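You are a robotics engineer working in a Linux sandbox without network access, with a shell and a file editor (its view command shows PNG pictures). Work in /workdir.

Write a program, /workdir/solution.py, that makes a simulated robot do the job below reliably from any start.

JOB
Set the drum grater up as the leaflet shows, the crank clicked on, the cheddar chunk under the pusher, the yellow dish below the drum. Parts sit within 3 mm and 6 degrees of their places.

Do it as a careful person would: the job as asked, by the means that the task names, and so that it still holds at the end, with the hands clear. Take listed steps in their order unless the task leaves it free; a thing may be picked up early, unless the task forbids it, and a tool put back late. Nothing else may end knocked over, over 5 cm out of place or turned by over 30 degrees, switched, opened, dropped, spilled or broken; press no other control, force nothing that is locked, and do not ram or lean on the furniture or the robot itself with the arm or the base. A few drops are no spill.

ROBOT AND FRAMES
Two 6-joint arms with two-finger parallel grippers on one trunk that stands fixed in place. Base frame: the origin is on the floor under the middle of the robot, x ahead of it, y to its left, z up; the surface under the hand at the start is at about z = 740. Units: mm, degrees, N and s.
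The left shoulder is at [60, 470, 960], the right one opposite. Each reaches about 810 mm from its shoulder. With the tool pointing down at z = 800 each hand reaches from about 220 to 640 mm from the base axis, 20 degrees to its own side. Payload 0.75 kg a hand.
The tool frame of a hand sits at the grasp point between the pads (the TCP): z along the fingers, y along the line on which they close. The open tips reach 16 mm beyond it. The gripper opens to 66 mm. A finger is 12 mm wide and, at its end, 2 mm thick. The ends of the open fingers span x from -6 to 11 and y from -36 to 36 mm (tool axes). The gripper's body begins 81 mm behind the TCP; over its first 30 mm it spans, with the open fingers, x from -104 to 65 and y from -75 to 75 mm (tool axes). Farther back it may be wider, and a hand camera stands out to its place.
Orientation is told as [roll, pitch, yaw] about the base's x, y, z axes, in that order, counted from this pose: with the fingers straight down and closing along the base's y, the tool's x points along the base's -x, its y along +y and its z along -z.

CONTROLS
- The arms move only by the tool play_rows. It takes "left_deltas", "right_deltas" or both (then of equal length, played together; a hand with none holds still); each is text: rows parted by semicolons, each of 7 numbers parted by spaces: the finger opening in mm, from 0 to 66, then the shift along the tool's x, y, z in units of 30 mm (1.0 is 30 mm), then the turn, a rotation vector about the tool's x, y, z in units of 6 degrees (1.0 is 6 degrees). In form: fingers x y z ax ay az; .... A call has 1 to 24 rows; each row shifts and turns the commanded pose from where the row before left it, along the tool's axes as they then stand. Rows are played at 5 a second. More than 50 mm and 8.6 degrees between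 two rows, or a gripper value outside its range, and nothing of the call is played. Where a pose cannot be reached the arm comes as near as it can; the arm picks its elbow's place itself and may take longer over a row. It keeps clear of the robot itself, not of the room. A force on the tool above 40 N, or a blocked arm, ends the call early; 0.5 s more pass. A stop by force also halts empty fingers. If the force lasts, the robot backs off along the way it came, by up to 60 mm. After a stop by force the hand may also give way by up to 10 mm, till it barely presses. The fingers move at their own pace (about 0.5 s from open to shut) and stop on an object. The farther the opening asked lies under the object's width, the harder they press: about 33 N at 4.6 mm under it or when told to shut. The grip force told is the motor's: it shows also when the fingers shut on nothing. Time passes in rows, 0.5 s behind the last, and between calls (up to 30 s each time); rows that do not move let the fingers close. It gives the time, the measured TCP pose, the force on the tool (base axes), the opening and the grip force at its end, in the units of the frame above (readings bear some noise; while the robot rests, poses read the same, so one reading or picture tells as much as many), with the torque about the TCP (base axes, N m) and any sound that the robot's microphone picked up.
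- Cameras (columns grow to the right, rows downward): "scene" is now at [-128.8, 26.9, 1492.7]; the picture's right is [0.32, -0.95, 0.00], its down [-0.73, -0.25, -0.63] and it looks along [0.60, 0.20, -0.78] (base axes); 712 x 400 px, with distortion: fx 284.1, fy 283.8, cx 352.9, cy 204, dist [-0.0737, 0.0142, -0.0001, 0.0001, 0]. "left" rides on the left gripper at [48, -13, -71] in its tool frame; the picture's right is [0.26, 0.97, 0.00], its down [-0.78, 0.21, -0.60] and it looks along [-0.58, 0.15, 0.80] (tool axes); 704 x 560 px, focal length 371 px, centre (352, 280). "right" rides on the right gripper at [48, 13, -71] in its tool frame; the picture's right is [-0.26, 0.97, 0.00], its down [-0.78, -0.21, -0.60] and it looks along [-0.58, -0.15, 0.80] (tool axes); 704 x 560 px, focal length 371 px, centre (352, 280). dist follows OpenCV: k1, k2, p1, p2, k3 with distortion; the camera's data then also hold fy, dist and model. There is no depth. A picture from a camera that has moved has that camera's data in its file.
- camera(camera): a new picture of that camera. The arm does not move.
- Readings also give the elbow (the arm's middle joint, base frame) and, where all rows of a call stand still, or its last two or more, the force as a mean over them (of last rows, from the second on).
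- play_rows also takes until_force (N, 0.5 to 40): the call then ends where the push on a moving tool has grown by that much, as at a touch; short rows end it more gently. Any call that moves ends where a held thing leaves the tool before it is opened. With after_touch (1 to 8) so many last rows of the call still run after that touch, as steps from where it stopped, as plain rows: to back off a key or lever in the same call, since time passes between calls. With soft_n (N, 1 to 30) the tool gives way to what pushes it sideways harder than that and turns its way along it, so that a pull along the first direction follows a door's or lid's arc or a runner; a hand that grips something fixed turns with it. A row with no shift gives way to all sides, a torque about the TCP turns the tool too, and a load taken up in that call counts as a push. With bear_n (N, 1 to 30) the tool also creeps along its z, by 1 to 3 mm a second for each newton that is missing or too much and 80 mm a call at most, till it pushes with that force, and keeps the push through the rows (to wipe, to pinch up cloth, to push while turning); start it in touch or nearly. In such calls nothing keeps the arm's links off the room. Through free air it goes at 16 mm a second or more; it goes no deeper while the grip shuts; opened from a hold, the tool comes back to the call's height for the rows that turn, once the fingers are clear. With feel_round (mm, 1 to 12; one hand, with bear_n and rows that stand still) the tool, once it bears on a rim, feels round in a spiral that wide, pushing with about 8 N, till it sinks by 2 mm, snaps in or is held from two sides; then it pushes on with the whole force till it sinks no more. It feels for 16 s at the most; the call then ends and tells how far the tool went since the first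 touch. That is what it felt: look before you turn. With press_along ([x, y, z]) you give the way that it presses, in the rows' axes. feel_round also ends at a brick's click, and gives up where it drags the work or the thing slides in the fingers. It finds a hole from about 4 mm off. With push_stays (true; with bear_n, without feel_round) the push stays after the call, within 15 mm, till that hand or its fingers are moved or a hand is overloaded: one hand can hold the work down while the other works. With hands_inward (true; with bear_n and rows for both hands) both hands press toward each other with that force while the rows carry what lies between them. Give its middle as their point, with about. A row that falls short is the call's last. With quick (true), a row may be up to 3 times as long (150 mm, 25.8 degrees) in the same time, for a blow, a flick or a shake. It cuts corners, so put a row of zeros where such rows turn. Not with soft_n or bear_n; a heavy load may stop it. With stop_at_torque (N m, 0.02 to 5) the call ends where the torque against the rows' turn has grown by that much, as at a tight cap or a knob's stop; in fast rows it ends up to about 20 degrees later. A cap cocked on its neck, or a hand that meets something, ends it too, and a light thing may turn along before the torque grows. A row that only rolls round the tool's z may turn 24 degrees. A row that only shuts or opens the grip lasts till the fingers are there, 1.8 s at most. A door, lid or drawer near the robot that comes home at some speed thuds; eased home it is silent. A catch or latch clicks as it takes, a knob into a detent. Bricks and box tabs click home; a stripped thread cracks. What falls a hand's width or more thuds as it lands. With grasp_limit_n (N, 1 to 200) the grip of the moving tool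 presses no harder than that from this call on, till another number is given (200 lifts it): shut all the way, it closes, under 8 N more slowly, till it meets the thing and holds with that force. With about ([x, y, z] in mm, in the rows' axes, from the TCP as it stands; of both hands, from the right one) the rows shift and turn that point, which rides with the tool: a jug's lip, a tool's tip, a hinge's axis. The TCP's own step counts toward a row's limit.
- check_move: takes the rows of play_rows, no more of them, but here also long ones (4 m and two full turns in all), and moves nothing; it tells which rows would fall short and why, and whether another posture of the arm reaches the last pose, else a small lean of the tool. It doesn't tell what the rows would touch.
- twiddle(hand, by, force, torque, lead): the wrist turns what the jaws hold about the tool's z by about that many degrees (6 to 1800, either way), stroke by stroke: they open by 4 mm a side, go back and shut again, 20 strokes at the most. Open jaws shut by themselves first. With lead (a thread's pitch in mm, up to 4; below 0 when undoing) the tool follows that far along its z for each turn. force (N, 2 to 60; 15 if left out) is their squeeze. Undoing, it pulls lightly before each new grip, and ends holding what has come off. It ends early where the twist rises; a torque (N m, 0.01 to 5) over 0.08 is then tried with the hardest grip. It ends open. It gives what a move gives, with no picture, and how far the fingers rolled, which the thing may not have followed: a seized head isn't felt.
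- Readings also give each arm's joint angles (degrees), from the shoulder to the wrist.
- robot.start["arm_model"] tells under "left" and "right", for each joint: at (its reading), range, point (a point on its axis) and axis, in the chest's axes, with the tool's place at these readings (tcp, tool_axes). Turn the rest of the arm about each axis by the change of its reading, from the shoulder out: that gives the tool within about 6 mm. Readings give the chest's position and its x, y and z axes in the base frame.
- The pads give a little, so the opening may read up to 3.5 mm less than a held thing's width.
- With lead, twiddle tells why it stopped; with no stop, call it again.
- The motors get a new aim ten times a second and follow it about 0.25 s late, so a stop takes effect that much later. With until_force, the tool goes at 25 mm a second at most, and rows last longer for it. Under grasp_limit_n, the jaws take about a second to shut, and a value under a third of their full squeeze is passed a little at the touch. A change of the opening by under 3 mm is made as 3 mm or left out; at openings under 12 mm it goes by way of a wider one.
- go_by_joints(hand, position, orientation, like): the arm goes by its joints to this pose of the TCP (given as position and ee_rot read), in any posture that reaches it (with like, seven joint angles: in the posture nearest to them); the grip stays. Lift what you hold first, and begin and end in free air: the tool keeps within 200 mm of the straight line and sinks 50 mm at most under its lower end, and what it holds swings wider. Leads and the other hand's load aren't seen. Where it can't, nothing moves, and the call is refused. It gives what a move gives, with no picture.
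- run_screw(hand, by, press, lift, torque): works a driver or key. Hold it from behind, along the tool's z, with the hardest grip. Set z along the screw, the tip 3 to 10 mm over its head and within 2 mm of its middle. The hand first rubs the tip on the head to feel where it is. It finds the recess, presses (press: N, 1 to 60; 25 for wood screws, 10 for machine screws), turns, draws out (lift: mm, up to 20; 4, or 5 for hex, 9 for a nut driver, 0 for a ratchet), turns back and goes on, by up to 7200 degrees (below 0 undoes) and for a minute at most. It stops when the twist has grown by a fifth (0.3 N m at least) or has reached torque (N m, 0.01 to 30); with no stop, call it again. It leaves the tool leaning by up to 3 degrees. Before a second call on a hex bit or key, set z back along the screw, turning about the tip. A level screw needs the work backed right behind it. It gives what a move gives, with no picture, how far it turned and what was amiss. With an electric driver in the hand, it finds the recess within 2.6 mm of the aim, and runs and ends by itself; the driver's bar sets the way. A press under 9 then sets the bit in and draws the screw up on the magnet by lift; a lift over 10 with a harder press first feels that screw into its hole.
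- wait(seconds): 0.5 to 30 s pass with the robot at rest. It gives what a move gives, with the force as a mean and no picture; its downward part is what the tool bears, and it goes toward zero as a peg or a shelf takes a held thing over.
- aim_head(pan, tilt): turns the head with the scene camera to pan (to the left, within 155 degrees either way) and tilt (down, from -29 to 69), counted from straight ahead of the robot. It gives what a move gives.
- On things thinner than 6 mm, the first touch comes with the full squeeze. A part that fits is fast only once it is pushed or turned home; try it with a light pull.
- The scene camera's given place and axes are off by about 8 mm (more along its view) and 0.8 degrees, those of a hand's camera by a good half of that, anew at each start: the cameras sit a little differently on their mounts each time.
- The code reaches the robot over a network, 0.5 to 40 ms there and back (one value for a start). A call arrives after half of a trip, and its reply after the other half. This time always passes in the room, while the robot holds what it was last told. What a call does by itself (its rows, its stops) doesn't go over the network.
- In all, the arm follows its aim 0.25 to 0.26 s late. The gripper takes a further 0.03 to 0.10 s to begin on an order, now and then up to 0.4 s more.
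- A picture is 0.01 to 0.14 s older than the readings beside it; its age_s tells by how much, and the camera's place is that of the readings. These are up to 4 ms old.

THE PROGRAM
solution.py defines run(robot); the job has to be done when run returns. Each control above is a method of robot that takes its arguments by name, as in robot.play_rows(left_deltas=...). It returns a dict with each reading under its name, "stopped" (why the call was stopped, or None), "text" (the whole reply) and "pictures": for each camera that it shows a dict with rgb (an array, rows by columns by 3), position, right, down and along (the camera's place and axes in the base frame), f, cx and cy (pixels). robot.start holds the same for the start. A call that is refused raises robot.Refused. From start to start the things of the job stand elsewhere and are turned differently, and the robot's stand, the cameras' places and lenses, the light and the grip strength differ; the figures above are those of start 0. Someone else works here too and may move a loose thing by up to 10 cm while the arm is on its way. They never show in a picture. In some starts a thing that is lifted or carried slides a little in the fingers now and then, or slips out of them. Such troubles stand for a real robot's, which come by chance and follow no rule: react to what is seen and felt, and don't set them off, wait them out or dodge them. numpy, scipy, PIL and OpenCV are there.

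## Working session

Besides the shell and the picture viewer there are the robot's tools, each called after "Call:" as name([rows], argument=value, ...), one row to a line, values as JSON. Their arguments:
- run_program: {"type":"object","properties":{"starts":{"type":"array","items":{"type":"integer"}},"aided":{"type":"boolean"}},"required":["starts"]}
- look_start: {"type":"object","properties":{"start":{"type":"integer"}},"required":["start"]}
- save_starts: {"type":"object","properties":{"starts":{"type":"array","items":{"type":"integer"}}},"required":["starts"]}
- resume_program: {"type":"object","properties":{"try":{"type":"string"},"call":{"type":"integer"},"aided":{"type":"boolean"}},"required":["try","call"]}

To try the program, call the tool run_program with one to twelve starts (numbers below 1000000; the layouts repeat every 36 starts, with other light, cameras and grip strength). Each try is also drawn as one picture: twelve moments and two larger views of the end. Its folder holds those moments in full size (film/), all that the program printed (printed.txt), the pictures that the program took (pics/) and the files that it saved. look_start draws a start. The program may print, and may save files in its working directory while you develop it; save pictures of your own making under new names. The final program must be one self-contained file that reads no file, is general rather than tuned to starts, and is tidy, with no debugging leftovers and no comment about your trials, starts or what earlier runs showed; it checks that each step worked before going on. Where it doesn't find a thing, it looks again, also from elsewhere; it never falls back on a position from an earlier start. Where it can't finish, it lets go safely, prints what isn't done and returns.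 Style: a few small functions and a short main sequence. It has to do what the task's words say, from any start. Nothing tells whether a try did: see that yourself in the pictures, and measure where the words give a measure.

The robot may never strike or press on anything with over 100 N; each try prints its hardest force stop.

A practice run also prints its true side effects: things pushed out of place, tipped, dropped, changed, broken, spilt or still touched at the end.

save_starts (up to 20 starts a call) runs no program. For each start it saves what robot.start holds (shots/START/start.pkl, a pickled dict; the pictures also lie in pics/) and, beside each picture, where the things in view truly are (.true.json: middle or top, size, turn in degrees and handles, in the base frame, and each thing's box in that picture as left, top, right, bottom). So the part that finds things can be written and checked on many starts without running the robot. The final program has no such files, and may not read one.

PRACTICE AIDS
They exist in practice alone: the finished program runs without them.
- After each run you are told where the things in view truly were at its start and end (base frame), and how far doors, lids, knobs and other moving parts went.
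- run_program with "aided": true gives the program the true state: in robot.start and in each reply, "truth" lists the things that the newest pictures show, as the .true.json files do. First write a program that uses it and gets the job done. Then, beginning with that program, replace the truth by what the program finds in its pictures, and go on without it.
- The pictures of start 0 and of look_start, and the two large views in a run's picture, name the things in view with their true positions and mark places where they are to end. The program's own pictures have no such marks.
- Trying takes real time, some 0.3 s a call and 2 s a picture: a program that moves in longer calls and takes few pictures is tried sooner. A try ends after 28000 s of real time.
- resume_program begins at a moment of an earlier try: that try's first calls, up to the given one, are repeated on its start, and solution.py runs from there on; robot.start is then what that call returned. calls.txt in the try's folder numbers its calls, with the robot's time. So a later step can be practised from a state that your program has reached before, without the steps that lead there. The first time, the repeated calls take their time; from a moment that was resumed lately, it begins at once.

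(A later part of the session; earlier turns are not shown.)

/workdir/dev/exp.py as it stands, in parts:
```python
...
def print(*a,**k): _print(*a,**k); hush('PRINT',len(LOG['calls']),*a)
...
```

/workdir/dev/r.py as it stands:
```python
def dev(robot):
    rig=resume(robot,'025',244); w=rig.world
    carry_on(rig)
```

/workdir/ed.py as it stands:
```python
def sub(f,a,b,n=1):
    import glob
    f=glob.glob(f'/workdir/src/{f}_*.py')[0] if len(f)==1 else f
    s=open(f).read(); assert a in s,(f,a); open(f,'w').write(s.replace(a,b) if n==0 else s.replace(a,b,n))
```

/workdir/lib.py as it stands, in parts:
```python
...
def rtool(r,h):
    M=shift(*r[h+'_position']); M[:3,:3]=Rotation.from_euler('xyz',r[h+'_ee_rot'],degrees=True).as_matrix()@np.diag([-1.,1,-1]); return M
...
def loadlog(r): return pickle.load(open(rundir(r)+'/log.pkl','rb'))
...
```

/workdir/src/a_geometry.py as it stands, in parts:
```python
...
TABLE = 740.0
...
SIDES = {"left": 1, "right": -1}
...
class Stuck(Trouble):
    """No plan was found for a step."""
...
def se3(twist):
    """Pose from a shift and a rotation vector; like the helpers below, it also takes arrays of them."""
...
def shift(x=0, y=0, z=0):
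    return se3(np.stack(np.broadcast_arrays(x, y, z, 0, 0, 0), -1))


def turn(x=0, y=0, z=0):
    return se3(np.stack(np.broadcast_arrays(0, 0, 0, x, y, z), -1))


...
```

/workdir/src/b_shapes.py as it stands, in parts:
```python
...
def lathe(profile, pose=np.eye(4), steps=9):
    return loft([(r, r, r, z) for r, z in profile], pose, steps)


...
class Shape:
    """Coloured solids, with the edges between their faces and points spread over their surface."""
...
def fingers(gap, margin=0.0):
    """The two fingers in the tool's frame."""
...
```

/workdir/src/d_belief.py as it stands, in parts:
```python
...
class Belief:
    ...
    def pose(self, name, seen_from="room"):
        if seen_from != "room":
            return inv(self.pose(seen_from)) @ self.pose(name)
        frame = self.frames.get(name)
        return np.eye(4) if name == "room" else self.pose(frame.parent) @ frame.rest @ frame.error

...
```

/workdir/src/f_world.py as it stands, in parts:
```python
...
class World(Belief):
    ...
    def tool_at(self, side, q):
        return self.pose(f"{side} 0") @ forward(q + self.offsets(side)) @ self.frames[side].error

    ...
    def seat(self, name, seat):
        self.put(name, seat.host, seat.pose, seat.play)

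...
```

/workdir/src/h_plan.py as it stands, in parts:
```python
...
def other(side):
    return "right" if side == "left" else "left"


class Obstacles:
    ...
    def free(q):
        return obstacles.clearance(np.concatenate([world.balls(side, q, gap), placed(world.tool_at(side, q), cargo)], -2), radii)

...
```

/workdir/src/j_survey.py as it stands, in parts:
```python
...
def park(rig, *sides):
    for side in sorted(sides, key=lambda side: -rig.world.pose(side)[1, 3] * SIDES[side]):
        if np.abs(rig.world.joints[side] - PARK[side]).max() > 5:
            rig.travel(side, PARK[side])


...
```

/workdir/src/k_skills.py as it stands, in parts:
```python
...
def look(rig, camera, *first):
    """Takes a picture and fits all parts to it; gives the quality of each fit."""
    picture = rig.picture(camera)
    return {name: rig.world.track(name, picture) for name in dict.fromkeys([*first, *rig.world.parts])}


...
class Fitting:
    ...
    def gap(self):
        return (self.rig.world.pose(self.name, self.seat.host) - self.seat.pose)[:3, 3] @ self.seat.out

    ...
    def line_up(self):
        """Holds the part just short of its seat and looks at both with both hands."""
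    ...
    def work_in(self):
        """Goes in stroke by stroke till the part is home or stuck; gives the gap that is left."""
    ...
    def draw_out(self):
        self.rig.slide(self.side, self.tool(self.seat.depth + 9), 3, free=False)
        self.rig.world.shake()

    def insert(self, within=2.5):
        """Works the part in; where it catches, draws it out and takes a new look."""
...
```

```bash
cd /workdir && cat build.sh res.sh ed.py say.py show.py dev/common.py dev/exp.py dev/main.py lib.py; ls; ls runs 2>/dev/null | tail -5
```

```text
#!/bin/bash
cd /workdir
if [ -z "$1" ]; then cat src/[a-z]_*.py > solution.py; else cat src/[a-z]_*.py dev/common.py dev/exp.py dev/$1.py > solution.py; fi
python3 -m py_compile solution.py && wc -l solution.py
#!/bin/bash
# res.sh RUN N [code]
cd /workdir
echo "def dev(robot):
    rig=resume(robot,'$1',$2); w=rig.world
    ${3:-carry_on(rig)}" > dev/r.py; ./build.sh r
def sub(f,a,b,n=1):
    import glob
    f=glob.glob(f'/workdir/src/{f}_*.py')[0] if len(f)==1 else f
    s=open(f).read(); assert a in s,(f,a); open(f,'w').write(s.replace(a,b) if n==0 else s.replace(a,b,n))
import sys,pickle,glob
L=pickle.load(open(glob.glob(f'/workdir/runs/{sys.argv[1]}*')[-1]+'/log.pkl','rb'))
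S=L.get('say',[]); a=sys.argv[2:]
if a and a[0]=='-s': S=[s for s in S if 'stroke' not in s]; a=a[1:]
if a: S=S[slice(*[int(x) if x else None for x in a[0].split(':')])]
print('\n'.join(S))
# show.py run n1,n2,... [part to centre on|-] [size] [cols] [raw]
from lib import *
r=sys.argv[1]; L=loadlog(r); part=sys.argv[3] if len(sys.argv)>3 else '-'; size=int(sys.argv[4]) if len(sys.argv)>4 else 400; cols=int(sys.argv[5]) if len(sys.argv)>5 else 3
ns=[p['n'] for p in L['pics']]
if sys.argv[2]=='l':
    for k,p in enumerate(L['pics']): print(p['n'],p['camera'],' '.join(f'{n[:3]}{q:.2f}' for kk,n,q,_ in L['tracks'] if kk==k and q is not None))
    sys.exit()
a=sys.argv[2]; sel=[k for k,n in enumerate(ns) if (int(a.split('-')[0])<=n<=int(a.split('-')[1]) if '-' in a else n in list(map(int,a.split(','))))]
ims=[]
for k in sel:
    w,pic=loadpic(r,L,k); Q={}
    for kk,n,q,v in L['tracks']:
        if kk==k: w.add_part(n,w.pose(pic.camera)@v,[0]*6); Q[n]=q
    if part=='-': sc=size/560; im=draw(w,pic,None if len(sys.argv)<7 else [''][:0] or None,sc) if len(sys.argv)<7 else cv2.resize(pic.rgb[...,::-1].copy(),None,fx=sc,fy=sc); c=None
    else:
        P=placed(w.pose(part,pic.camera),SHAPES[part].centre[None])[0]; rad=SHAPES[part].radius*1.25*pic.f/max(P[2],80); sc=min(size/2/rad,4); c=pic.project(P)*sc
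        im=draw(w,pic,None,sc) if len(sys.argv)<7 else cv2.resize(pic.rgb[...,::-1].copy(),None,fx=sc,fy=sc,interpolation=cv2.INTER_CUBIC)
    up=w.pose(pic.camera)[2,:2]; ang=np.degrees(np.arctan2(up[0],-up[1]))
    if c is None: c=np.array(im.shape[1::-1])/2; ang=np.round(ang/180)*180; out=im.shape[1::-1]
    else: out=(size,size)
    M=cv2.getRotationMatrix2D(tuple(map(float,c)),float(ang),1); M[:,2]+=np.array(out)/2-c; im=cv2.warpAffine(im,M,out)
    cv2.putText(im,f"{pic.n} {pic.camera[0]} "+' '.join(f'{n[:3]}{q:.2f}' for n,q in Q.items() if q is not None and (part=='-' or n in(part,SEATS.get(part,SEATS['dish']).host))),(4,14),0,.45,(0,255,0),1,cv2.LINE_AA); ims.append(im)
sheet(ims,cols)
# ===== DEV =====
import pickle, time, traceback, sys
np.set_printoptions(precision=2,suppress=True,linewidth=200)
NAMES={'grater base':'base','grater housing':'housing','shredding drum':'drum','grater column':'column','cheddar chunk':'cheddar','food pusher':'pusher','feed chute':'chute','yellow dish':'dish','grater crank':'crank'}
def truthpose(t):
    n=NAMES[t['name']]; c=np.array(t['centre'])
    if n=='crank': return shift(*c)@turn(z=t['yaw'])@turn(x=t['tilt'])@shift(-33.5,0,-23)
    return shift(c[0],c[1],740)@turn(z=t['yaw'])
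LOG=dict(calls=[],pics=[],tracks=[],marks=[],truth={})
def snap(w): return dict({k:(v.copy() if hasattr(v,'copy') else v) for k,v in w.__dict__.items() if k not in('frames','fixtures','margins')},margins=w.margins,frames={n:(f.parent,f.slot,f.rest.copy(),f.error.copy()) for n,f in w.frames.items()})
def unsnap(w,s):
    w.__dict__.update({k:(v.copy() if hasattr(v,'copy') else v) for k,v in s.items()}); w.frames={n:Frame(*f) for n,f in s['frames'].items()}; return w
class Spy:
    def __init__(s,robot): s.r=robot; s.start=robot.start; s.Refused=robot.Refused; s.n=0; s.note(robot.start)
    def note(s,r):
        for t in r.get('truth') or []: LOG['truth'][t['name']]=t
    def __getattr__(s,name):
        def call(**kw):
            s.n+=1; r=getattr(s.r,name)(**kw); s.note(r)
            LOG['calls'].append((s.n,name,kw,{k:v for k,v in r.items() if k!='pictures'}))
            if r.get('pictures'): s.shot={c:{k:v for k,v in p.items() if k!='rgb'} for c,p in r['pictures'].items()}
            return r
        return call
_picture=Rig.picture
def picture(self,camera,shot=None):
    p=_picture(self,camera,shot); p.n=self.robot.n if shot is None else 0
    LOG['pics'].append(dict(n=p.n,camera=camera,shot=self.robot.shot[camera] if shot is None else {k:v for k,v in shot.items() if k!='rgb'},world=snap(self.world))); p.k=len(LOG['pics'])-1
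    return p
Rig.picture=picture
_track=World.track
def track(self,name,pic,*a,**k):
    q=_track(self,name,pic,*a,**k); LOG['tracks'].append((pic.k,name,q,self.pose(name,pic.camera))); return q
World.track=track
def mark(rig,label):
    LOG['marks'].append(dict(label=label,n=rig.robot.n,world=snap(rig.world),fixtures=rig.world.fixtures.astype(np.float32),arms={h:dict(a.__dict__) for h,a in rig.arms.items()},grasps={h:vars(g) for h,g in rig.grasps.items()},clicked=rig.clicked))
    hush(f"[{rig.robot.n} t={rig.reply['t']:.0f}] == {label}")
def restore(rig,run,label):
    import glob
    m=[m for m in pickle.load(open(glob.glob(f'/workdir/runs/{run}*')[-1]+'/log.pkl','rb'))['marks'] if m['label']==label or m['n']==label][-1]
    unsnap(rig.world,m['world']); rig.world.fixtures=m['fixtures'].astype(float); rig.grasps={h:Grasp(**g) for h,g in m['grasps'].items()}; rig.clicked=m['clicked']
    for h in SIDES: rig.arms[h].__dict__.update(m['arms'][h])
    rig.robot.n=m['n']
main_run=run
def run(robot):
    spy=Spy(robot); t=time.process_time()
    try: dev(spy)
    except Exception: traceback.print_exc(file=sys.stdout)
    finally: LOG['cpu']=time.process_time()-t; pickle.dump(LOG,open('log.pkl','wb'))
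def resume(robot,run,label):
    rig=Rig(robot); restore(rig,run,label); return rig
def f1(a): return ' '.join(f'{x:.1f}' for x in np.ravel(a))
def trace(owner,name,after):
    f=owner[name] if isinstance(owner,dict) else getattr(owner,name)
    def g(*a,**k):
        r=f(*a,**k); after(r,*a,**k); return r
    if isinstance(owner,dict): owner[name]=g
    else: setattr(owner,name,g)
def hush(*a): LOG.setdefault('say',[]).append(' '.join(map(str,a)))
_print=print
def print(*a,**k): _print(*a,**k); hush('PRINT',len(LOG['calls']),*a)
say=print
G=globals()
def tiltof(M): return int(np.degrees(np.arccos(-M[2,2])))
def planned(T,w,n,*a,**k): hush('plan',n,T.side,T.index,'tilt',tiltof(w.pose(n)@T.grasp.pose),tiltof(T.pose@T.grasp.pose),'w',T.grasp.width,'sk',T.grasp.skew,'at',f1(T.grasp.pose[:3,3]),'to',T.pose[:3,3].round())
for n in ('plan_transfer','plan_aside'): trace(G,n,planned)
trace(G,'plan_guide',lambda T,w,n,*a,**k: hush('guide',n,T.side,T.index,'tilt',tiltof(T.pose@T.grasp.pose),'sk',T.grasp.skew))
def held(r,rig,h):
    n=rig.world.held_by(h); hush(f' [{rig.robot.n}] hold',n,r,f'{rig.world.gaps[h]:.1f} q{LOG["tracks"][-1][2] or 0:.2f}',f1(log6(inv(PADS)@rig.world.pose(n,h)@rig.grasps[h].pose@PADS)))
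trace(G,'check_hold',held)
def seatoff(f): return f1(log6(inv(f.seat.pose)@f.rig.world.pose(f.name,f.seat.host)))
trace(Fitting,'stroke',lambda r,f,end,force: hush(f'  [{f.rig.robot.n}] stroke {end:.1f} F{force}:',seatoff(f),'|',f1(f.rig.reply[f.side+'_force'])))
trace(Fitting,'line_up',lambda r,f: hush(f' [{f.rig.robot.n}] lined',seatoff(f),'sd',f1(np.sqrt(np.diag(f.rig.world.relative(f.name,f.seat.host)[2])))))
trace(Fitting,'draw_out',lambda r,f: hush(f' [{f.rig.robot.n}] DRAWN OUT',f.name))
def seated(r,rig,n,h): hush(f' [{rig.robot.n}] seated',n,f1(log6(inv(rig.world.nearest_seat(n).pose)@rig.world.pose(n,SEATS[n].host)))); mark(rig,n)
trace(G,'check_seat',seated)
trace(G,'survey',lambda r,rig: (hush('parts',{n:(rig.world.frames[n].parent[:3],*rig.world.pose(n)[:3,3].round().astype(int).tolist()) for n in rig.world.parts}),mark(rig,'survey')))
trace(G,'put_down',lambda r,rig,*a: mark(rig,'down'))
trace(G,'fetch',lambda r,rig,n,*a: mark(rig,'fetched '+n))
trace(G,'drag',lambda r,rig,way: (hush('dragged',f1(log6(inv(way[-1])@rig.world.pose('base')))),mark(rig,'dragged')))
trace(G,'turn_crank',lambda r,rig: (hush('turned',crank_angle(rig.world)),mark(rig,'turned')))
trace(World,'best_turn',lambda r,w,n,p: hush('  turn',n,f'lead {r:.0f}'))
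_play=Rig.play
def play(self,rows,**o):
    try: _play(self,rows,**o)
    finally:
        extra=[l for l in self.reply['text'].split('\n') if not l.startswith(('t:','left_','right_','chest','head','left joints','right joints'))]
        if extra or self.reply['stopped']: hush(f'[{self.robot.n}] TEXT',self.reply['stopped'],'|'.join(extra)[:300])
Rig.play=play
def carry_on(rig):
    try: empty_hands(rig); assemble(rig)
    except Trouble as e: print('first:',e)
    if not set_up_grater(rig): give_up(rig)
def dev(robot): main_run(robot)
import glob,time,pickle,json,sys,os
for _f in sorted(glob.glob('/workdir/src/[a-y]_*.py')): exec(compile(open(_f).read(),_f,'exec'))
np.set_printoptions(precision=2,suppress=True,linewidth=200)
NAMES={'grater base':'base','grater housing':'housing','shredding drum':'drum','grater column':'column','cheddar chunk':'cheddar','food pusher':'pusher','feed chute':'chute','yellow dish':'dish','grater crank':'crank'}
def truthpose(t):
    n=NAMES[t['name']]; c=np.array(t['centre'])
    if n=='crank': return shift(*c)@turn(z=t['yaw'])@turn(x=t['tilt'])@shift(-33.5,0,-23)
    return shift(c[0],c[1],740)@turn(z=t['yaw'])
def rtool(r,h):
    M=shift(*r[h+'_position']); M[:3,:3]=Rotation.from_euler('xyz',r[h+'_ee_rot'],degrees=True).as_matrix()@np.diag([-1.,1,-1]); return M
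def rq(r): return {h:inverse(inv(SHOULDERS[h])@rtool(r,h)) for h in SIDES},{h:r[h+'_finger_gap'] for h in SIDES}
def campose(p): return axes(p['right'],p['down'],p['along'],p['position'])
def draw(world,pic,names=None,sc=1,rot=False):
    im=cv2.resize(pic.rgb[...,::-1].copy(),None,fx=sc,fy=sc,interpolation=cv2.INTER_CUBIC)
    for n in names or world.parts:
        v=world.pose(n,pic.camera); p,d=world.edges_in(pic,n,v,250)
        for u in pic.project(placed(v,p)): cv2.circle(im,tuple(np.round(((u+.5)*sc-.5)*16).astype(int)),12,(255,0,255),-1,cv2.LINE_AA,4)
    return im[::-1,::-1].copy() if rot else im
def layout(s):
    th={}
    for c in ('scene','left','right'):
        for t in json.load(open(f'/workdir/shots/{s}/pics/000_{c}.true.json'))['things']: th[t['name']]=t
    return th
def unsnap(w,s):
    w.__dict__.update({k:(v.copy() if hasattr(v,'copy') else v) for k,v in s.items()}); w.frames={n:Frame(*f) for n,f in s['frames'].items()}; return w
def rundir(r): return glob.glob(f'/workdir/runs/{r}*')[-1] if '/' not in r else r
def loadlog(r): return pickle.load(open(rundir(r)+'/log.pkl','rb'))
def loadpic(r,L,k):
    p=L['pics'][k]; w=unsnap(World(),p['world']); rgb=cv2.imread(picfile(r,L,k))[...,::-1].copy()
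    pic=Picture(p['camera']+' camera',dict(p['shot'],rgb=rgb),w.joints,w.gaps); pic.n=p['n']; return w,pic
def sheet(ims,cols,out='/workdir/v/a.png'):
    H=max(i.shape[0] for i in ims);W=max(i.shape[1] for i in ims);rows=-(-len(ims)//cols); o=np.zeros((H*rows,W*cols,3),np.uint8)
    for k,i in enumerate(ims): o[k//cols*H:k//cols*H+i.shape[0],k%cols*W:k%cols*W+i.shape[1]]=i
    cv2.imwrite(out,o)
def picfile(r,L,k):
    p=L['pics'][k]
    if p['n']==0: return f"{rundir(r)}/pics/000_{p['camera']}.png"
    F=sorted([f for f in glob.glob(rundir(r)+'/pics/*.png') if not f.split('/')[-1].startswith('000')],key=lambda f:int(f.split('/')[-1].split('_')[0]))
    return F[k-len(L['pics'])]
def survey(r,n=9):
    """fresh world (mounts calibrated) + overview pictures + truth of a logged run"""
    L=loadlog(r); w=World(); pics=[]
    for k in range(n):
        p=L['pics'][k]; s=p['world']; rgb=cv2.imread(picfile(r,L,k))[...,::-1].copy(); w.set_arms(s['joints'],s['gaps'])
        pic=Picture(p['camera']+' camera',dict(p['shot'],rgb=rgb),w.joints,w.gaps); pic.n=p['n']
        if p['camera']=='scene': w.frames['scene camera'].rest=campose(p['shot'])
        if p['n']==0: w.calibrate_mount(p['camera'],pic)
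        else: pics.append(pic)
    return w,pics,layout(int(rundir(r).split('start')[-1])%36),L
SURVEYS=['010_start36','010_start37','010_start38','011_start51','011_start54','011_start59']
def calibrated(r):
    w,pics,th,L=survey(r)
    for n,t in th.items():
        if n in NAMES: w.add_part(NAMES[n],truthpose(t),[1]*6); w.stand(NAMES[n])
    for p in pics:
        w.set_arms(p.joints,p.gaps)
        for n in w.parts: w.track(n,p)
    return w,pics,th,L
D.pkl
OB.pkl
W.pkl
__pycache__
ba.py
build.sh
d0.txt
d1.txt
dev
devarm.py
devlib.py
devmesh.py
devmodels.py
dry.py
ed.py
fing.py
fitdev.py
fr.py
kin.py
lib.py
mkworlds.py
old
ov.py
par.json
pics
res.sh
runs
say.py
shots
show.py
solution.py
src
start0
sv.pkl
t.py
t2.py
tab.py
up.py
v
022_start0
023_start47
024_start47
025_start47
026_start47
```

```bash
cd /workdir && python3 say.py 026 -s | tail -45 | cut -c1-330
```

```text
plan dish left 180 tilt 29 22 w 2 sk 0 at -31.4 -25.6 39.8 to [362.   0. 740.]
[488] TEXT None left hand out of reach, approached as far as the arm can: row 1 (row 1: the arm would meet the other arm; short by 10.0 mm and 3.0 degrees)|stops so far: 1
PRINT 244 Looking again: a pose is out of reach.
 [489] hold dish True 3.5 q0.83 0.6 -0.9 1.6 -5.5 8.5 -3.0
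plan dish left 180 tilt 29 22 w 2 sk 0 at -31.3 -25.3 39.8 to [362.   0. 740.]
[490] TEXT None left hand out of reach, approached as far as the arm can: row 12 (row 12: the arm would meet the other arm; short by 26.0 mm and 5.0 degrees)|stops so far: 1
PRINT 246 Looking again: a pose is out of reach.
 [491] hold dish True 3.4 q0.84 0.6 -1.1 1.3 -5.7 8.4 -3.1
plan dish left 180 tilt 14 22 w 2 sk 0 at -31.0 -25.2 39.6 to [362.   0. 740.]
[492] TEXT None left hand out of reach, approached as far as the arm can: row 12 (row 12: the arm would meet the other arm; short by 20.0 mm and 6.0 degrees)|stops so far: 1
PRINT 248 Looking again: a pose is out of reach.
 [493] hold dish True 3.4 q0.89 0.8 -1.2 1.3 -5.9 8.6 -3.2
plan dish left 180 tilt 11 22 w 2 sk 0 at -30.8 -25.2 39.5 to [362.   0. 740.]
[494] TEXT None left hand out of reach, approached as far as the arm can: row 22 (row 22: the arm would meet the other arm; short by 19.0 mm and 1.0 degrees)|stops so far: 1
PRINT 250 Looking again: a pose is out of reach.
 [495] hold dish True 3.4 q0.84 0.8 -1.3 1.0 -5.9 9.0 -3.1
plan dish left 180 tilt 34 21 w 2 sk 0 at -30.8 -25.0 39.3 to [362.   0. 740.]
PRINT 251 Looking again: no free way for the left arm.
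 [496] hold dish True 3.4 q0.87 0.7 -1.4 0.8 -5.9 9.1 -3.2
plan dish left 180 tilt 34 21 w 2 sk 0 at -30.8 -24.8 39.2 to [362.   0. 740.]
[497] TEXT None left hand out of reach, approached as far as the arm can: row 2 (row 2: the arm would meet the other arm; short by 12.0 mm and 3.0 degrees)|stops so far: 1
PRINT 253 Looking again: a pose is out of reach.
 [498] hold dish True 3.4 q0.85 0.7 -1.5 0.8 -6.0 9.1 -3.2
plan dish left 160 tilt 31 21 w 2 sk 0 at -30.7 -24.8 39.2 to [362.   0. 740.]
[499] TEXT None left hand out of reach, approached as far as the arm can: row 1 (row 1: the arm would meet the other arm; short by 16.0 mm and 1.0 degrees)|stops so far: 1
PRINT 255 Looking again: a pose is out of reach.
 [500] hold dish True 3.4 q0.83 0.7 -1.6 0.8 -6.1 9.1 -3.3
plan dish left 160 tilt 30 21 w 2 sk 0 at -30.6 -24.7 39.2 to [362.   0. 740.]
[501] TEXT None left hand out of reach, approached as far as the arm can: row 1 (row 1: the arm would meet the other arm; short by 27.0 mm and 1.0 degrees)|stops so far: 1
PRINT 257 Looking again: a pose is out of reach.
 [502] hold dish True 3.4 q0.84 0.7 -1.6 0.8 -6.1 9.1 -3.3
plan dish left 180 tilt 31 21 w 2 sk 0 at -30.6 -24.7 39.2 to [362.   0. 740.]
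[503] TEXT None left hand out of reach, approached as far as the arm can: row 1 (row 1: the arm would meet the other arm; short by 14.0 mm and 3.0 degrees)|stops so far: 1
PRINT 259 Looking again: a pose is out of reach.
 [504] hold dish True 3.4 q0.84 0.7 -1.6 0.8 -6.2 9.1 -3.3
plan dish left 180 tilt 31 21 w 2 sk 0 at -30.6 -24.7 39.2 to [362.   0. 740.]
PRINT 260 Looking again: no free way for the left arm.
 [505] hold dish True 3.4 q0.85 0.7 -1.7 0.8 -6.2 9.1 -3.3
plan dish left 160 tilt 31 21 w 2 sk 0 at -30.5 -24.7 39.2 to [362.   0. 740.]
[506] TEXT None left hand out of reach, approached as far as the arm can: row 1 (row 1: the arm would meet the other arm; short by 27.0 mm and 1.0 degrees)|stops so far: 1
PRINT 262 Looking again: a pose is out of reach.
 [507] hold dish True 3.4 q0.82 0.8 -1.7 0.8 -6.2 9.1 -3.2
plan dish left 180 tilt 31 21 w 2 sk 0 at -30.5 -24.7 39.2 to [362.   0. 740.]
[508] TEXT None left hand out of reach, approached as far as the arm can: row 1 (row 1: the arm would meet the other arm; short by 14.0 mm and 3.0 degrees)|stops so far: 1
PRINT 264 Not done: dish
```

```bash
cd /workdir && cat > t.py <<'E'
from lib import *
L=loadlog('026')
C=L['calls']
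def rows(t): return np.array([[float(x) for x in r.split()] for r in t.split(';')])
prev=None
for n,name,kw,r in C:
    if name!='play_rows': continue
    if n>=470:
        for h in SIDES:
            if h+'_deltas' in kw and prev is not None:
                M=rtool(prev,h)
                for x in rows(kw[h+'_deltas']): M=M@se3(x[1:]*[30,30,30,6,6,6])
                print(n,h,len(rows(kw[h+'_deltas'])),'pos',r[h+'_position'],'naive',M[:3,3].round(),'R',r['right_position'],r['stopped'],[l for l in r['text'].split('\n') if 'reach' in l][:1])
    prev=r
E
python3 t.py | cut -c1-330
```

```text
470 left 8 pos [528.1, 183.8, 806.3] naive [528. 183. 810.] R [436.2, 115.0, 814.2] None []
471 left 4 pos [528.1, 183.9, 806.3] naive [528. 184. 806.] R [436.2, 115.0, 814.3] None []
472 right 8 pos [424.8, 110.2, 804.4] naive [425. 112. 810.] R [424.8, 110.2, 804.4] None []
476 left 16 pos [520.0, 175.9, 845.6] naive [335.  -2. 817.] R [425.1, 109.8, 805.4] stopped in row 8 (left hand): the arm was blocked; the commanded pose is now the measured one []
478 left 24 pos [467.3, 352.0, 1497.1] naive [ 464.  347. 1501.] R [425.2, 109.9, 805.4] None []
479 left 24 pos [556.3, 73.0, 1328.1] naive [ 553.   72. 1322.] R [425.3, 109.8, 805.4] None []
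480 left 24 pos [411.4, -199.6, 1060.2] naive [ 406. -199. 1064.] R [425.3, 109.8, 805.4] None []
481 left 22 pos [367.9, -53.1, 864.8] naive [324.  17. 834.] R [425.3, 109.8, 805.3] None ['left hand out of reach, approached as far as the arm can: row 15 (row 15: the arm would meet the other arm; short by 15.0 mm and 4.0 degrees)']
483 left 24 pos [428.5, -1.1, 842.1] naive [416.  -7. 838.] R [391.1, 130.9, 805.5] None []
484 left 7 pos [419.4, 2.6, 839.5] naive [336.  36. 818.] R [382.7, 135.5, 805.6] None ['left hand out of reach, approached as far as the arm can: row 1 (row 1: the arm would meet the other arm; short by 17.0 mm and 3.0 degrees)']
486 left 11 pos [395.4, -0.6, 890.9] naive [315.  22. 818.] R [428.7, 108.1, 806.1] None ['left hand out of reach, approached as far as the arm can: row 4 (row 4: the arm would meet the other arm; short by 37.0 mm and 5.0 degrees)']
488 left 24 pos [394.7, -0.5, 891.3] naive [445. -41. 886.] R [428.6, 108.2, 806.1] None ['left hand out of reach, approached as far as the arm can: row 1 (row 1: the arm would meet the other arm; short by 10.0 mm and 3.0 degrees)']
490 left 24 pos [345.0, -70.7, 875.5] naive [320.  28. 818.] R [428.2, 108.4, 806.0] None ['left hand out of reach, approached as far as the arm can: row 12 (row 12: the arm would meet the other arm; short by 26.0 mm and 5.0 degrees)']
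492 left 22 pos [353.3, -38.7, 899.9] naive [322.  30. 817.] R [427.7, 108.3, 805.9] None ['left hand out of reach, approached as far as the arm can: row 12 (row 12: the arm would meet the other arm; short by 20.0 mm and 6.0 degrees)']
494 left 24 pos [380.2, -54.9, 861.3] naive [349.  -2. 830.] R [427.3, 108.5, 805.8] None ['left hand out of reach, approached as far as the arm can: row 22 (row 22: the arm would meet the other arm; short by 19.0 mm and 1.0 degrees)']
497 left 9 pos [369.3, -38.0, 839.8] naive [320.  27. 817.] R [427.2, 108.6, 805.8] None ['left hand out of reach, approached as far as the arm can: row 2 (row 2: the arm would meet the other arm; short by 12.0 mm and 3.0 degrees)']
499 left 15 pos [368.6, -36.1, 844.9] naive [330.  37. 817.] R [427.3, 109.0, 805.7] None ['left hand out of reach, approached as far as the arm can: row 1 (row 1: the arm would meet the other arm; short by 16.0 mm and 1.0 degrees)']
501 left 11 pos [368.7, -36.2, 845.3] naive [337.  41. 816.] R [427.3, 109.1, 805.7] None ['left hand out of reach, approached as far as the arm can: row 1 (row 1: the arm would meet the other arm; short by 27.0 mm and 1.0 degrees)']
503 left 7 pos [368.7, -36.5, 845.7] naive [323.  31. 817.] R [427.2, 109.1, 805.6] None ['left hand out of reach, approached as far as the arm can: row 1 (row 1: the arm would meet the other arm; short by 14.0 mm and 3.0 degrees)']
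506 left 16 pos [369.0, -36.4, 846.4] naive [332.  38. 816.] R [427.1, 109.2, 805.6] None ['left hand out of reach, approached as far as the arm can: row 1 (row 1: the arm would meet the other arm; short by 27.0 mm and 1.0 degrees)']
508 left 7 pos [369.0, -36.5, 846.7] naive [324.  32. 817.] R [427.0, 109.2, 805.6] None ['left hand out of reach, approached as far as the arm can: row 1 (row 1: the arm would meet the other arm; short by 14.0 mm and 3.0 degrees)']
```

```bash
cd /workdir && cat > t.py <<'E'
from ed import sub
sub('c','''    "dish": Shape(("yellow", lathe([(0, 0), (34.1, 0), (43.1, 43), (41.7, 43), (32.3, 4.7), (0, 4.7)]))),''',
'''    "dish": Shape(("yellow", lathe([(0, 0), (32.7, 0), (34.8, 2.2), (43.2, 42), (42.2, 42.8), (41.3, 43), (40.5, 42.7),
                                    (39.9, 41.9), (32.6, 4.5), (0, 4.5)], steps=10))),''')
sub('c','turn(x=-12.8), 2, 9)','turn(x=-11.5), 4, 9)')
sub('c','shift(0, 39.9, 33)','shift(0, 39.7, 33)')
sub('c','(1.3, 1.3, 0.3, 0.4, 0.4, 3), aside','(2, 2, 0.5, 1, 1, 3), aside')
sub('k','while (before := self.gap()) > 1 and stalls < 3','while (before := self.gap()) > (2 if stalls else 1) and stalls < 3')
sub('k','''        for attempt in range(8):
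            if self.work_in() < within or rig.clicked:
                return
            self.draw_out()
            if attempt % 2 and not self.backing:
                self.line_up()
            else:
                for camera in (helper, self.side):
                    look(rig, camera, self.seat.host, self.name)
''','''        for attempt in range(8):
            if attempt % 2 or (attempt and self.backing):
                for camera in (helper, self.side):
                    look(rig, camera, self.seat.host, self.name)
            elif attempt:
                self.line_up()
            if self.work_in() < within or rig.clicked:
                return
            self.draw_out()
''')
sub('f','''        return abs((self.pose(name, seat.host) - seat.pose)[:3, 3] @ seat.out) < 2.5
''','''        offset = (self.pose(name, seat.host) - seat.pose)[:3, 3]
        return abs(offset @ seat.out) < 2.5 and norm(offset) < 3.5
''')
sub('h','''        room, low = free(path), np.clip(TABLE + 150 - world.tool_at(side, path)[:, 2, 3], 0, 40) * (load is None)
        return np.inf if room.min() < least else len(room) + (np.maximum(25 - room, 0) ** 2 + low).sum() / 30
''','''        room, low = free(path), np.clip(TABLE + 150 - world.tool_at(side, path)[:, 2, 3], 0, 40) * (load is None)
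        least = np.interp(np.arange(len(path)), [3, 8], [tight[0], 0])
        if (room < np.minimum(least, np.interp(np.arange(len(path))[::-1], [3, 8], [tight[1], 0]))).any():
            return np.inf
        return len(room) + (np.maximum(25 - room, 0) ** 2 + low).sum() / 30
''')
sub('h','''    least = min(0, free(np.array([start, goal])).min() - 1)
''','''    tight = np.minimum(free(np.array([start, goal])) - 1, 0)
    if tight[1] < -12:
        raise Stuck(f"no room for the {side} arm")
''')
sub('k','''    """Brings the held part to a pose; gives whether it has stayed put in the fingers."""
''','''    """Brings the held part to a pose; gives whether it has stayed put in the fingers."""
    if other(side) not in rig.grasps:
        park(rig, other(side))
''')
sub('m','''    fitting.insert()
''','''    fitting.insert(within=4.5 if name == "dish" else 2.5)
''')
E
python3 t.py && ./res.sh 026 369
```

```text
2177 solution.py
```

Call:
resume_program(try="026_start47", call=369)

```text
start 47: the program ran to its end; ended at 993 s after 93 calls; force stops 0; side effects: none; picture: runs/027_start47/film.png
truly, at the start (base frame, mm): grater base middle [492.0, 114.0, 760.0], turned -89.0 degrees; grater column middle [375.0, -106.0, 777.0], turned 43.0 degrees; grater housing middle [447.0, 312.0, 790.0], turned -140.0 degrees; shredding drum middle [360.0, 192.0, 795.0], turned -122.0 degrees; cheddar chunk middle [397.0, -11.0, 761.0], turned 103.0 degrees; feed chute middle [303.0, -30.0, 770.0], turned -79.0 degrees; food pusher middle [310.0, 78.0, 773.0], turned -46.0 degrees; yellow dish middle [306.0, 326.0, 761.0], turned 84.0 degrees; grater crank middle [458.0, -107.0, 752.0], turned -85.0 degrees; cinnamon tin middle [435.0, 420.0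, 748.0], turned 0.0 degrees
truly, at the end (base frame, mm): grater base middle [492.0, 114.0, 760.0], turned -89.0 degrees; grater column middle [493.0, 74.0, 793.0], turned 91.0 degrees; grater housing middle [493.0, 74.0, 861.0], turned -89.0 degrees; shredding drum middle [493.0, 75.0, 865.0], turned 179.0 degrees; cheddar chunk middle [492.0, 72.0, 914.0], turned 91.0 degrees; feed chute middle [492.0, 73.0, 930.0], turned -89.0 degrees; food pusher middle [492.0, 73.0, 968.0], turned 91.0 degrees; yellow dish middle [491.0, 163.0, 777.0], turned -103.0 degrees; grater crank middle [494.0, 11.0, 831.0], turned 172.0 degrees; cinnamon tin middle [435.0, 420.0, 748.0], turned 0.0 degrees; yellow mailer right inner wall middle [391.0, 527.0, 741.0], turned to 0.0 degrees (shut 90.0, open 0.0); yellow mailer right wall top middle [391.0, 559.0, 741.0], turned to 0.0 degrees (shut 90.0, open 0.0); yellow mailer right outer wall middle [391.0, 592.0, 741.0], turned to -0.0 degrees (shut 90.0, open 0.0); yellow mailer right back ear middle [473.0, 601.0, 741.0], turned to 0.0 degrees (shut 90.0, open 0.0); yellow mailer right front ear middle [308.0, 601.0, 741.0], turned to -0.0 degrees (shut 90.0, open 0.0); yellow mailer right lid wing middle [556.0, 611.0, 741.0], turned to 0.0 degrees (shut 90.0, open 0.0)
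truly, parts that move: yellow mailer right inner wall turns from 90 (shut) to 0 (open) degrees: 0 at the start, 0 to 0 on the way, 0 at the end; yellow mailer right wall top turns from 90 (shut) to 0 (open) degrees: 0 at the start, 0 to 0 on the way, 0 at the end; yellow mailer right outer wall turns from 90 (shut) to 0 (open) degrees: -0 at the start, -0 to -0 on the way, -0 at the end; yellow mailer right back ear turns from 90 (shut) to 0 (open) degrees: 0 at the start, 0 to 0 on the way, 0 at the end; yellow mailer right front ear turns from 90 (shut) to 0 (open) degrees: -0 at the start, -0 to -0 on the way, -0 at the end; yellow mailer right lid wing turns from 90 (shut) to 0 (open) degrees: 0 at the start, 0 to 0 on the way, 0 at the end; yellow mailer front wall turns from 90 (shut) to 0 (open) degrees: 0 at the start, 0 to 0 on the way, 0 at the end
```

```bash
cd /workdir && python3 say.py 027 | cut -c1-250; cat runs/027*/printed.txt
```

```text
plan dish left 13 tilt 31 31 w 4 sk 0 at -32.1 -25.6 37.5 to [502. 161. 756.]
 [380] hold dish True 4.3 q0.71 -0.2 -0.2 -0.2 -1.7 -0.2 -1.0
 [383] hold dish True 4.2 q0.77 -0.1 -0.4 -0.3 -2.3 -0.5 -1.3
[383 t=798] == fetched dish
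 [388] lined -2.6 0.9 13.2 0.3 0.2 0.1 sd 0.3 0.3 0.3 0.3 0.3 1.0
  [392] stroke 0.6 F0: -1.6 0.1 4.4 0.1 0.5 -0.1 | -1.5 0.8 -0.1
  [393] stroke -0.6 F2.5: 0.2 -0.7 1.8 0.2 0.1 -0.2 | -0.8 1.4 -0.7
 [394] hold dish True 4.1 q0.77 0.4 -0.8 -0.9 -3.0 0.1 -1.7
 [398] seated dish -0.0 -0.2 0.3 -0.3 -0.2 0.2
[398 t=822] == dish
parts {'base': ('roo', 504, 111, 740), 'housing': ('col', 504, 71, 811), 'dish': ('bas', 503, 161, 756), 'drum': ('hou', 502, 127, 866), 'crank': ('dru', 505, 31, 865), 'cheddar': ('hou', 503, 71, 894), 'pusher': ('chu', 503, 72, 936), 'column': ('ba
[424 t=898] == survey
guide crank right 0 tilt 44 sk 0
turned -0.37192109436334553
[438 t=923] == turned
parts {'base': ('roo', 504, 111, 740), 'housing': ('col', 505, 71, 811), 'dish': ('bas', 502, 161, 756), 'drum': ('hou', 503, 127, 866), 'crank': ('dru', 505, 30, 866), 'cheddar': ('hou', 503, 70, 894), 'pusher': ('chu', 503, 70, 936), 'column': ('ba
[462 t=993] == survey
```

View /workdir/runs/027_start47/film.png

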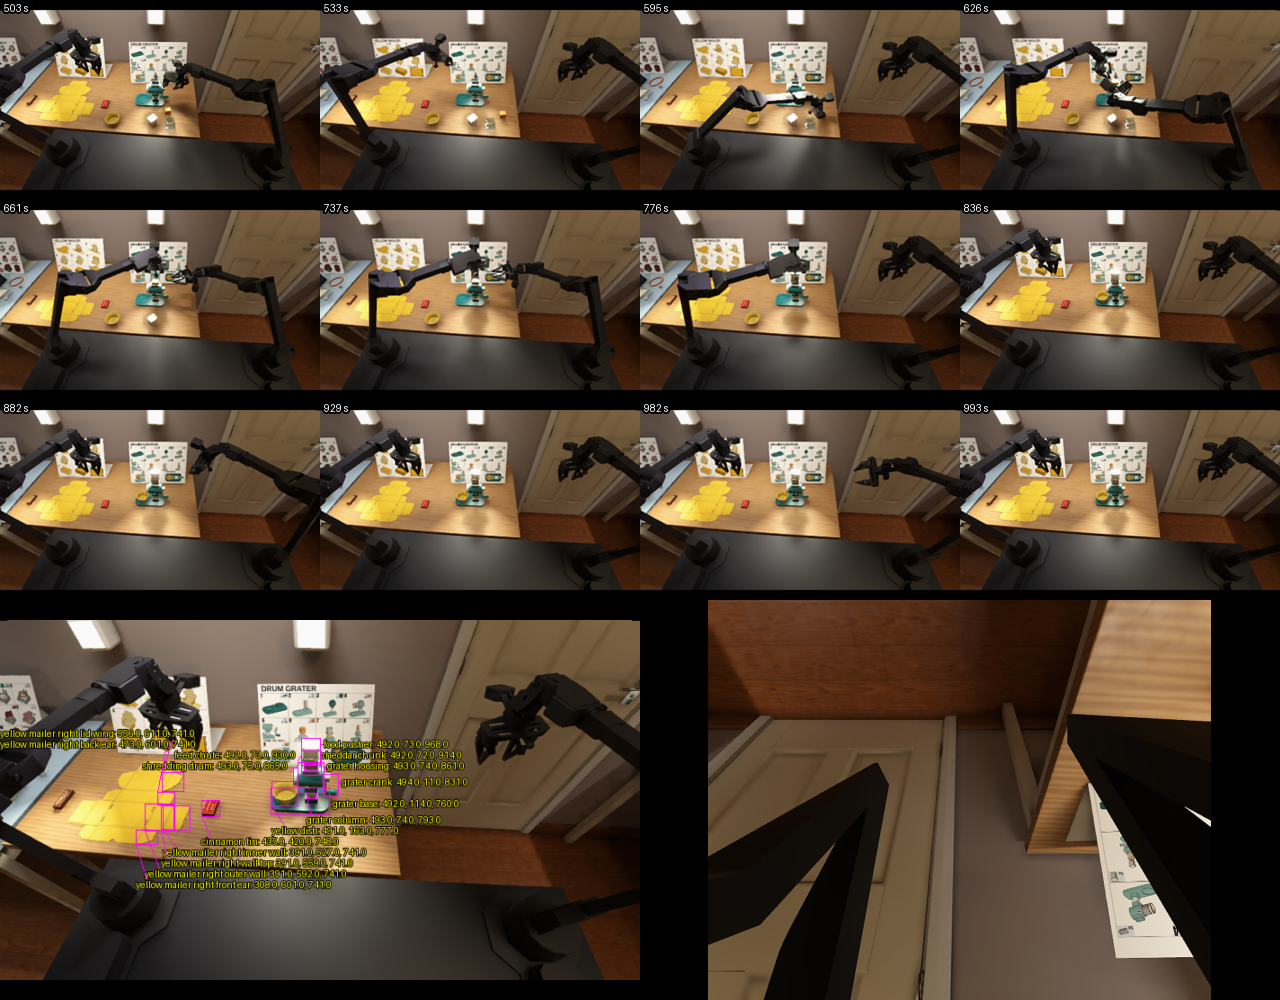

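```bash
cd /workdir && ./build.sh main
```

```text
2175 solution.py
```

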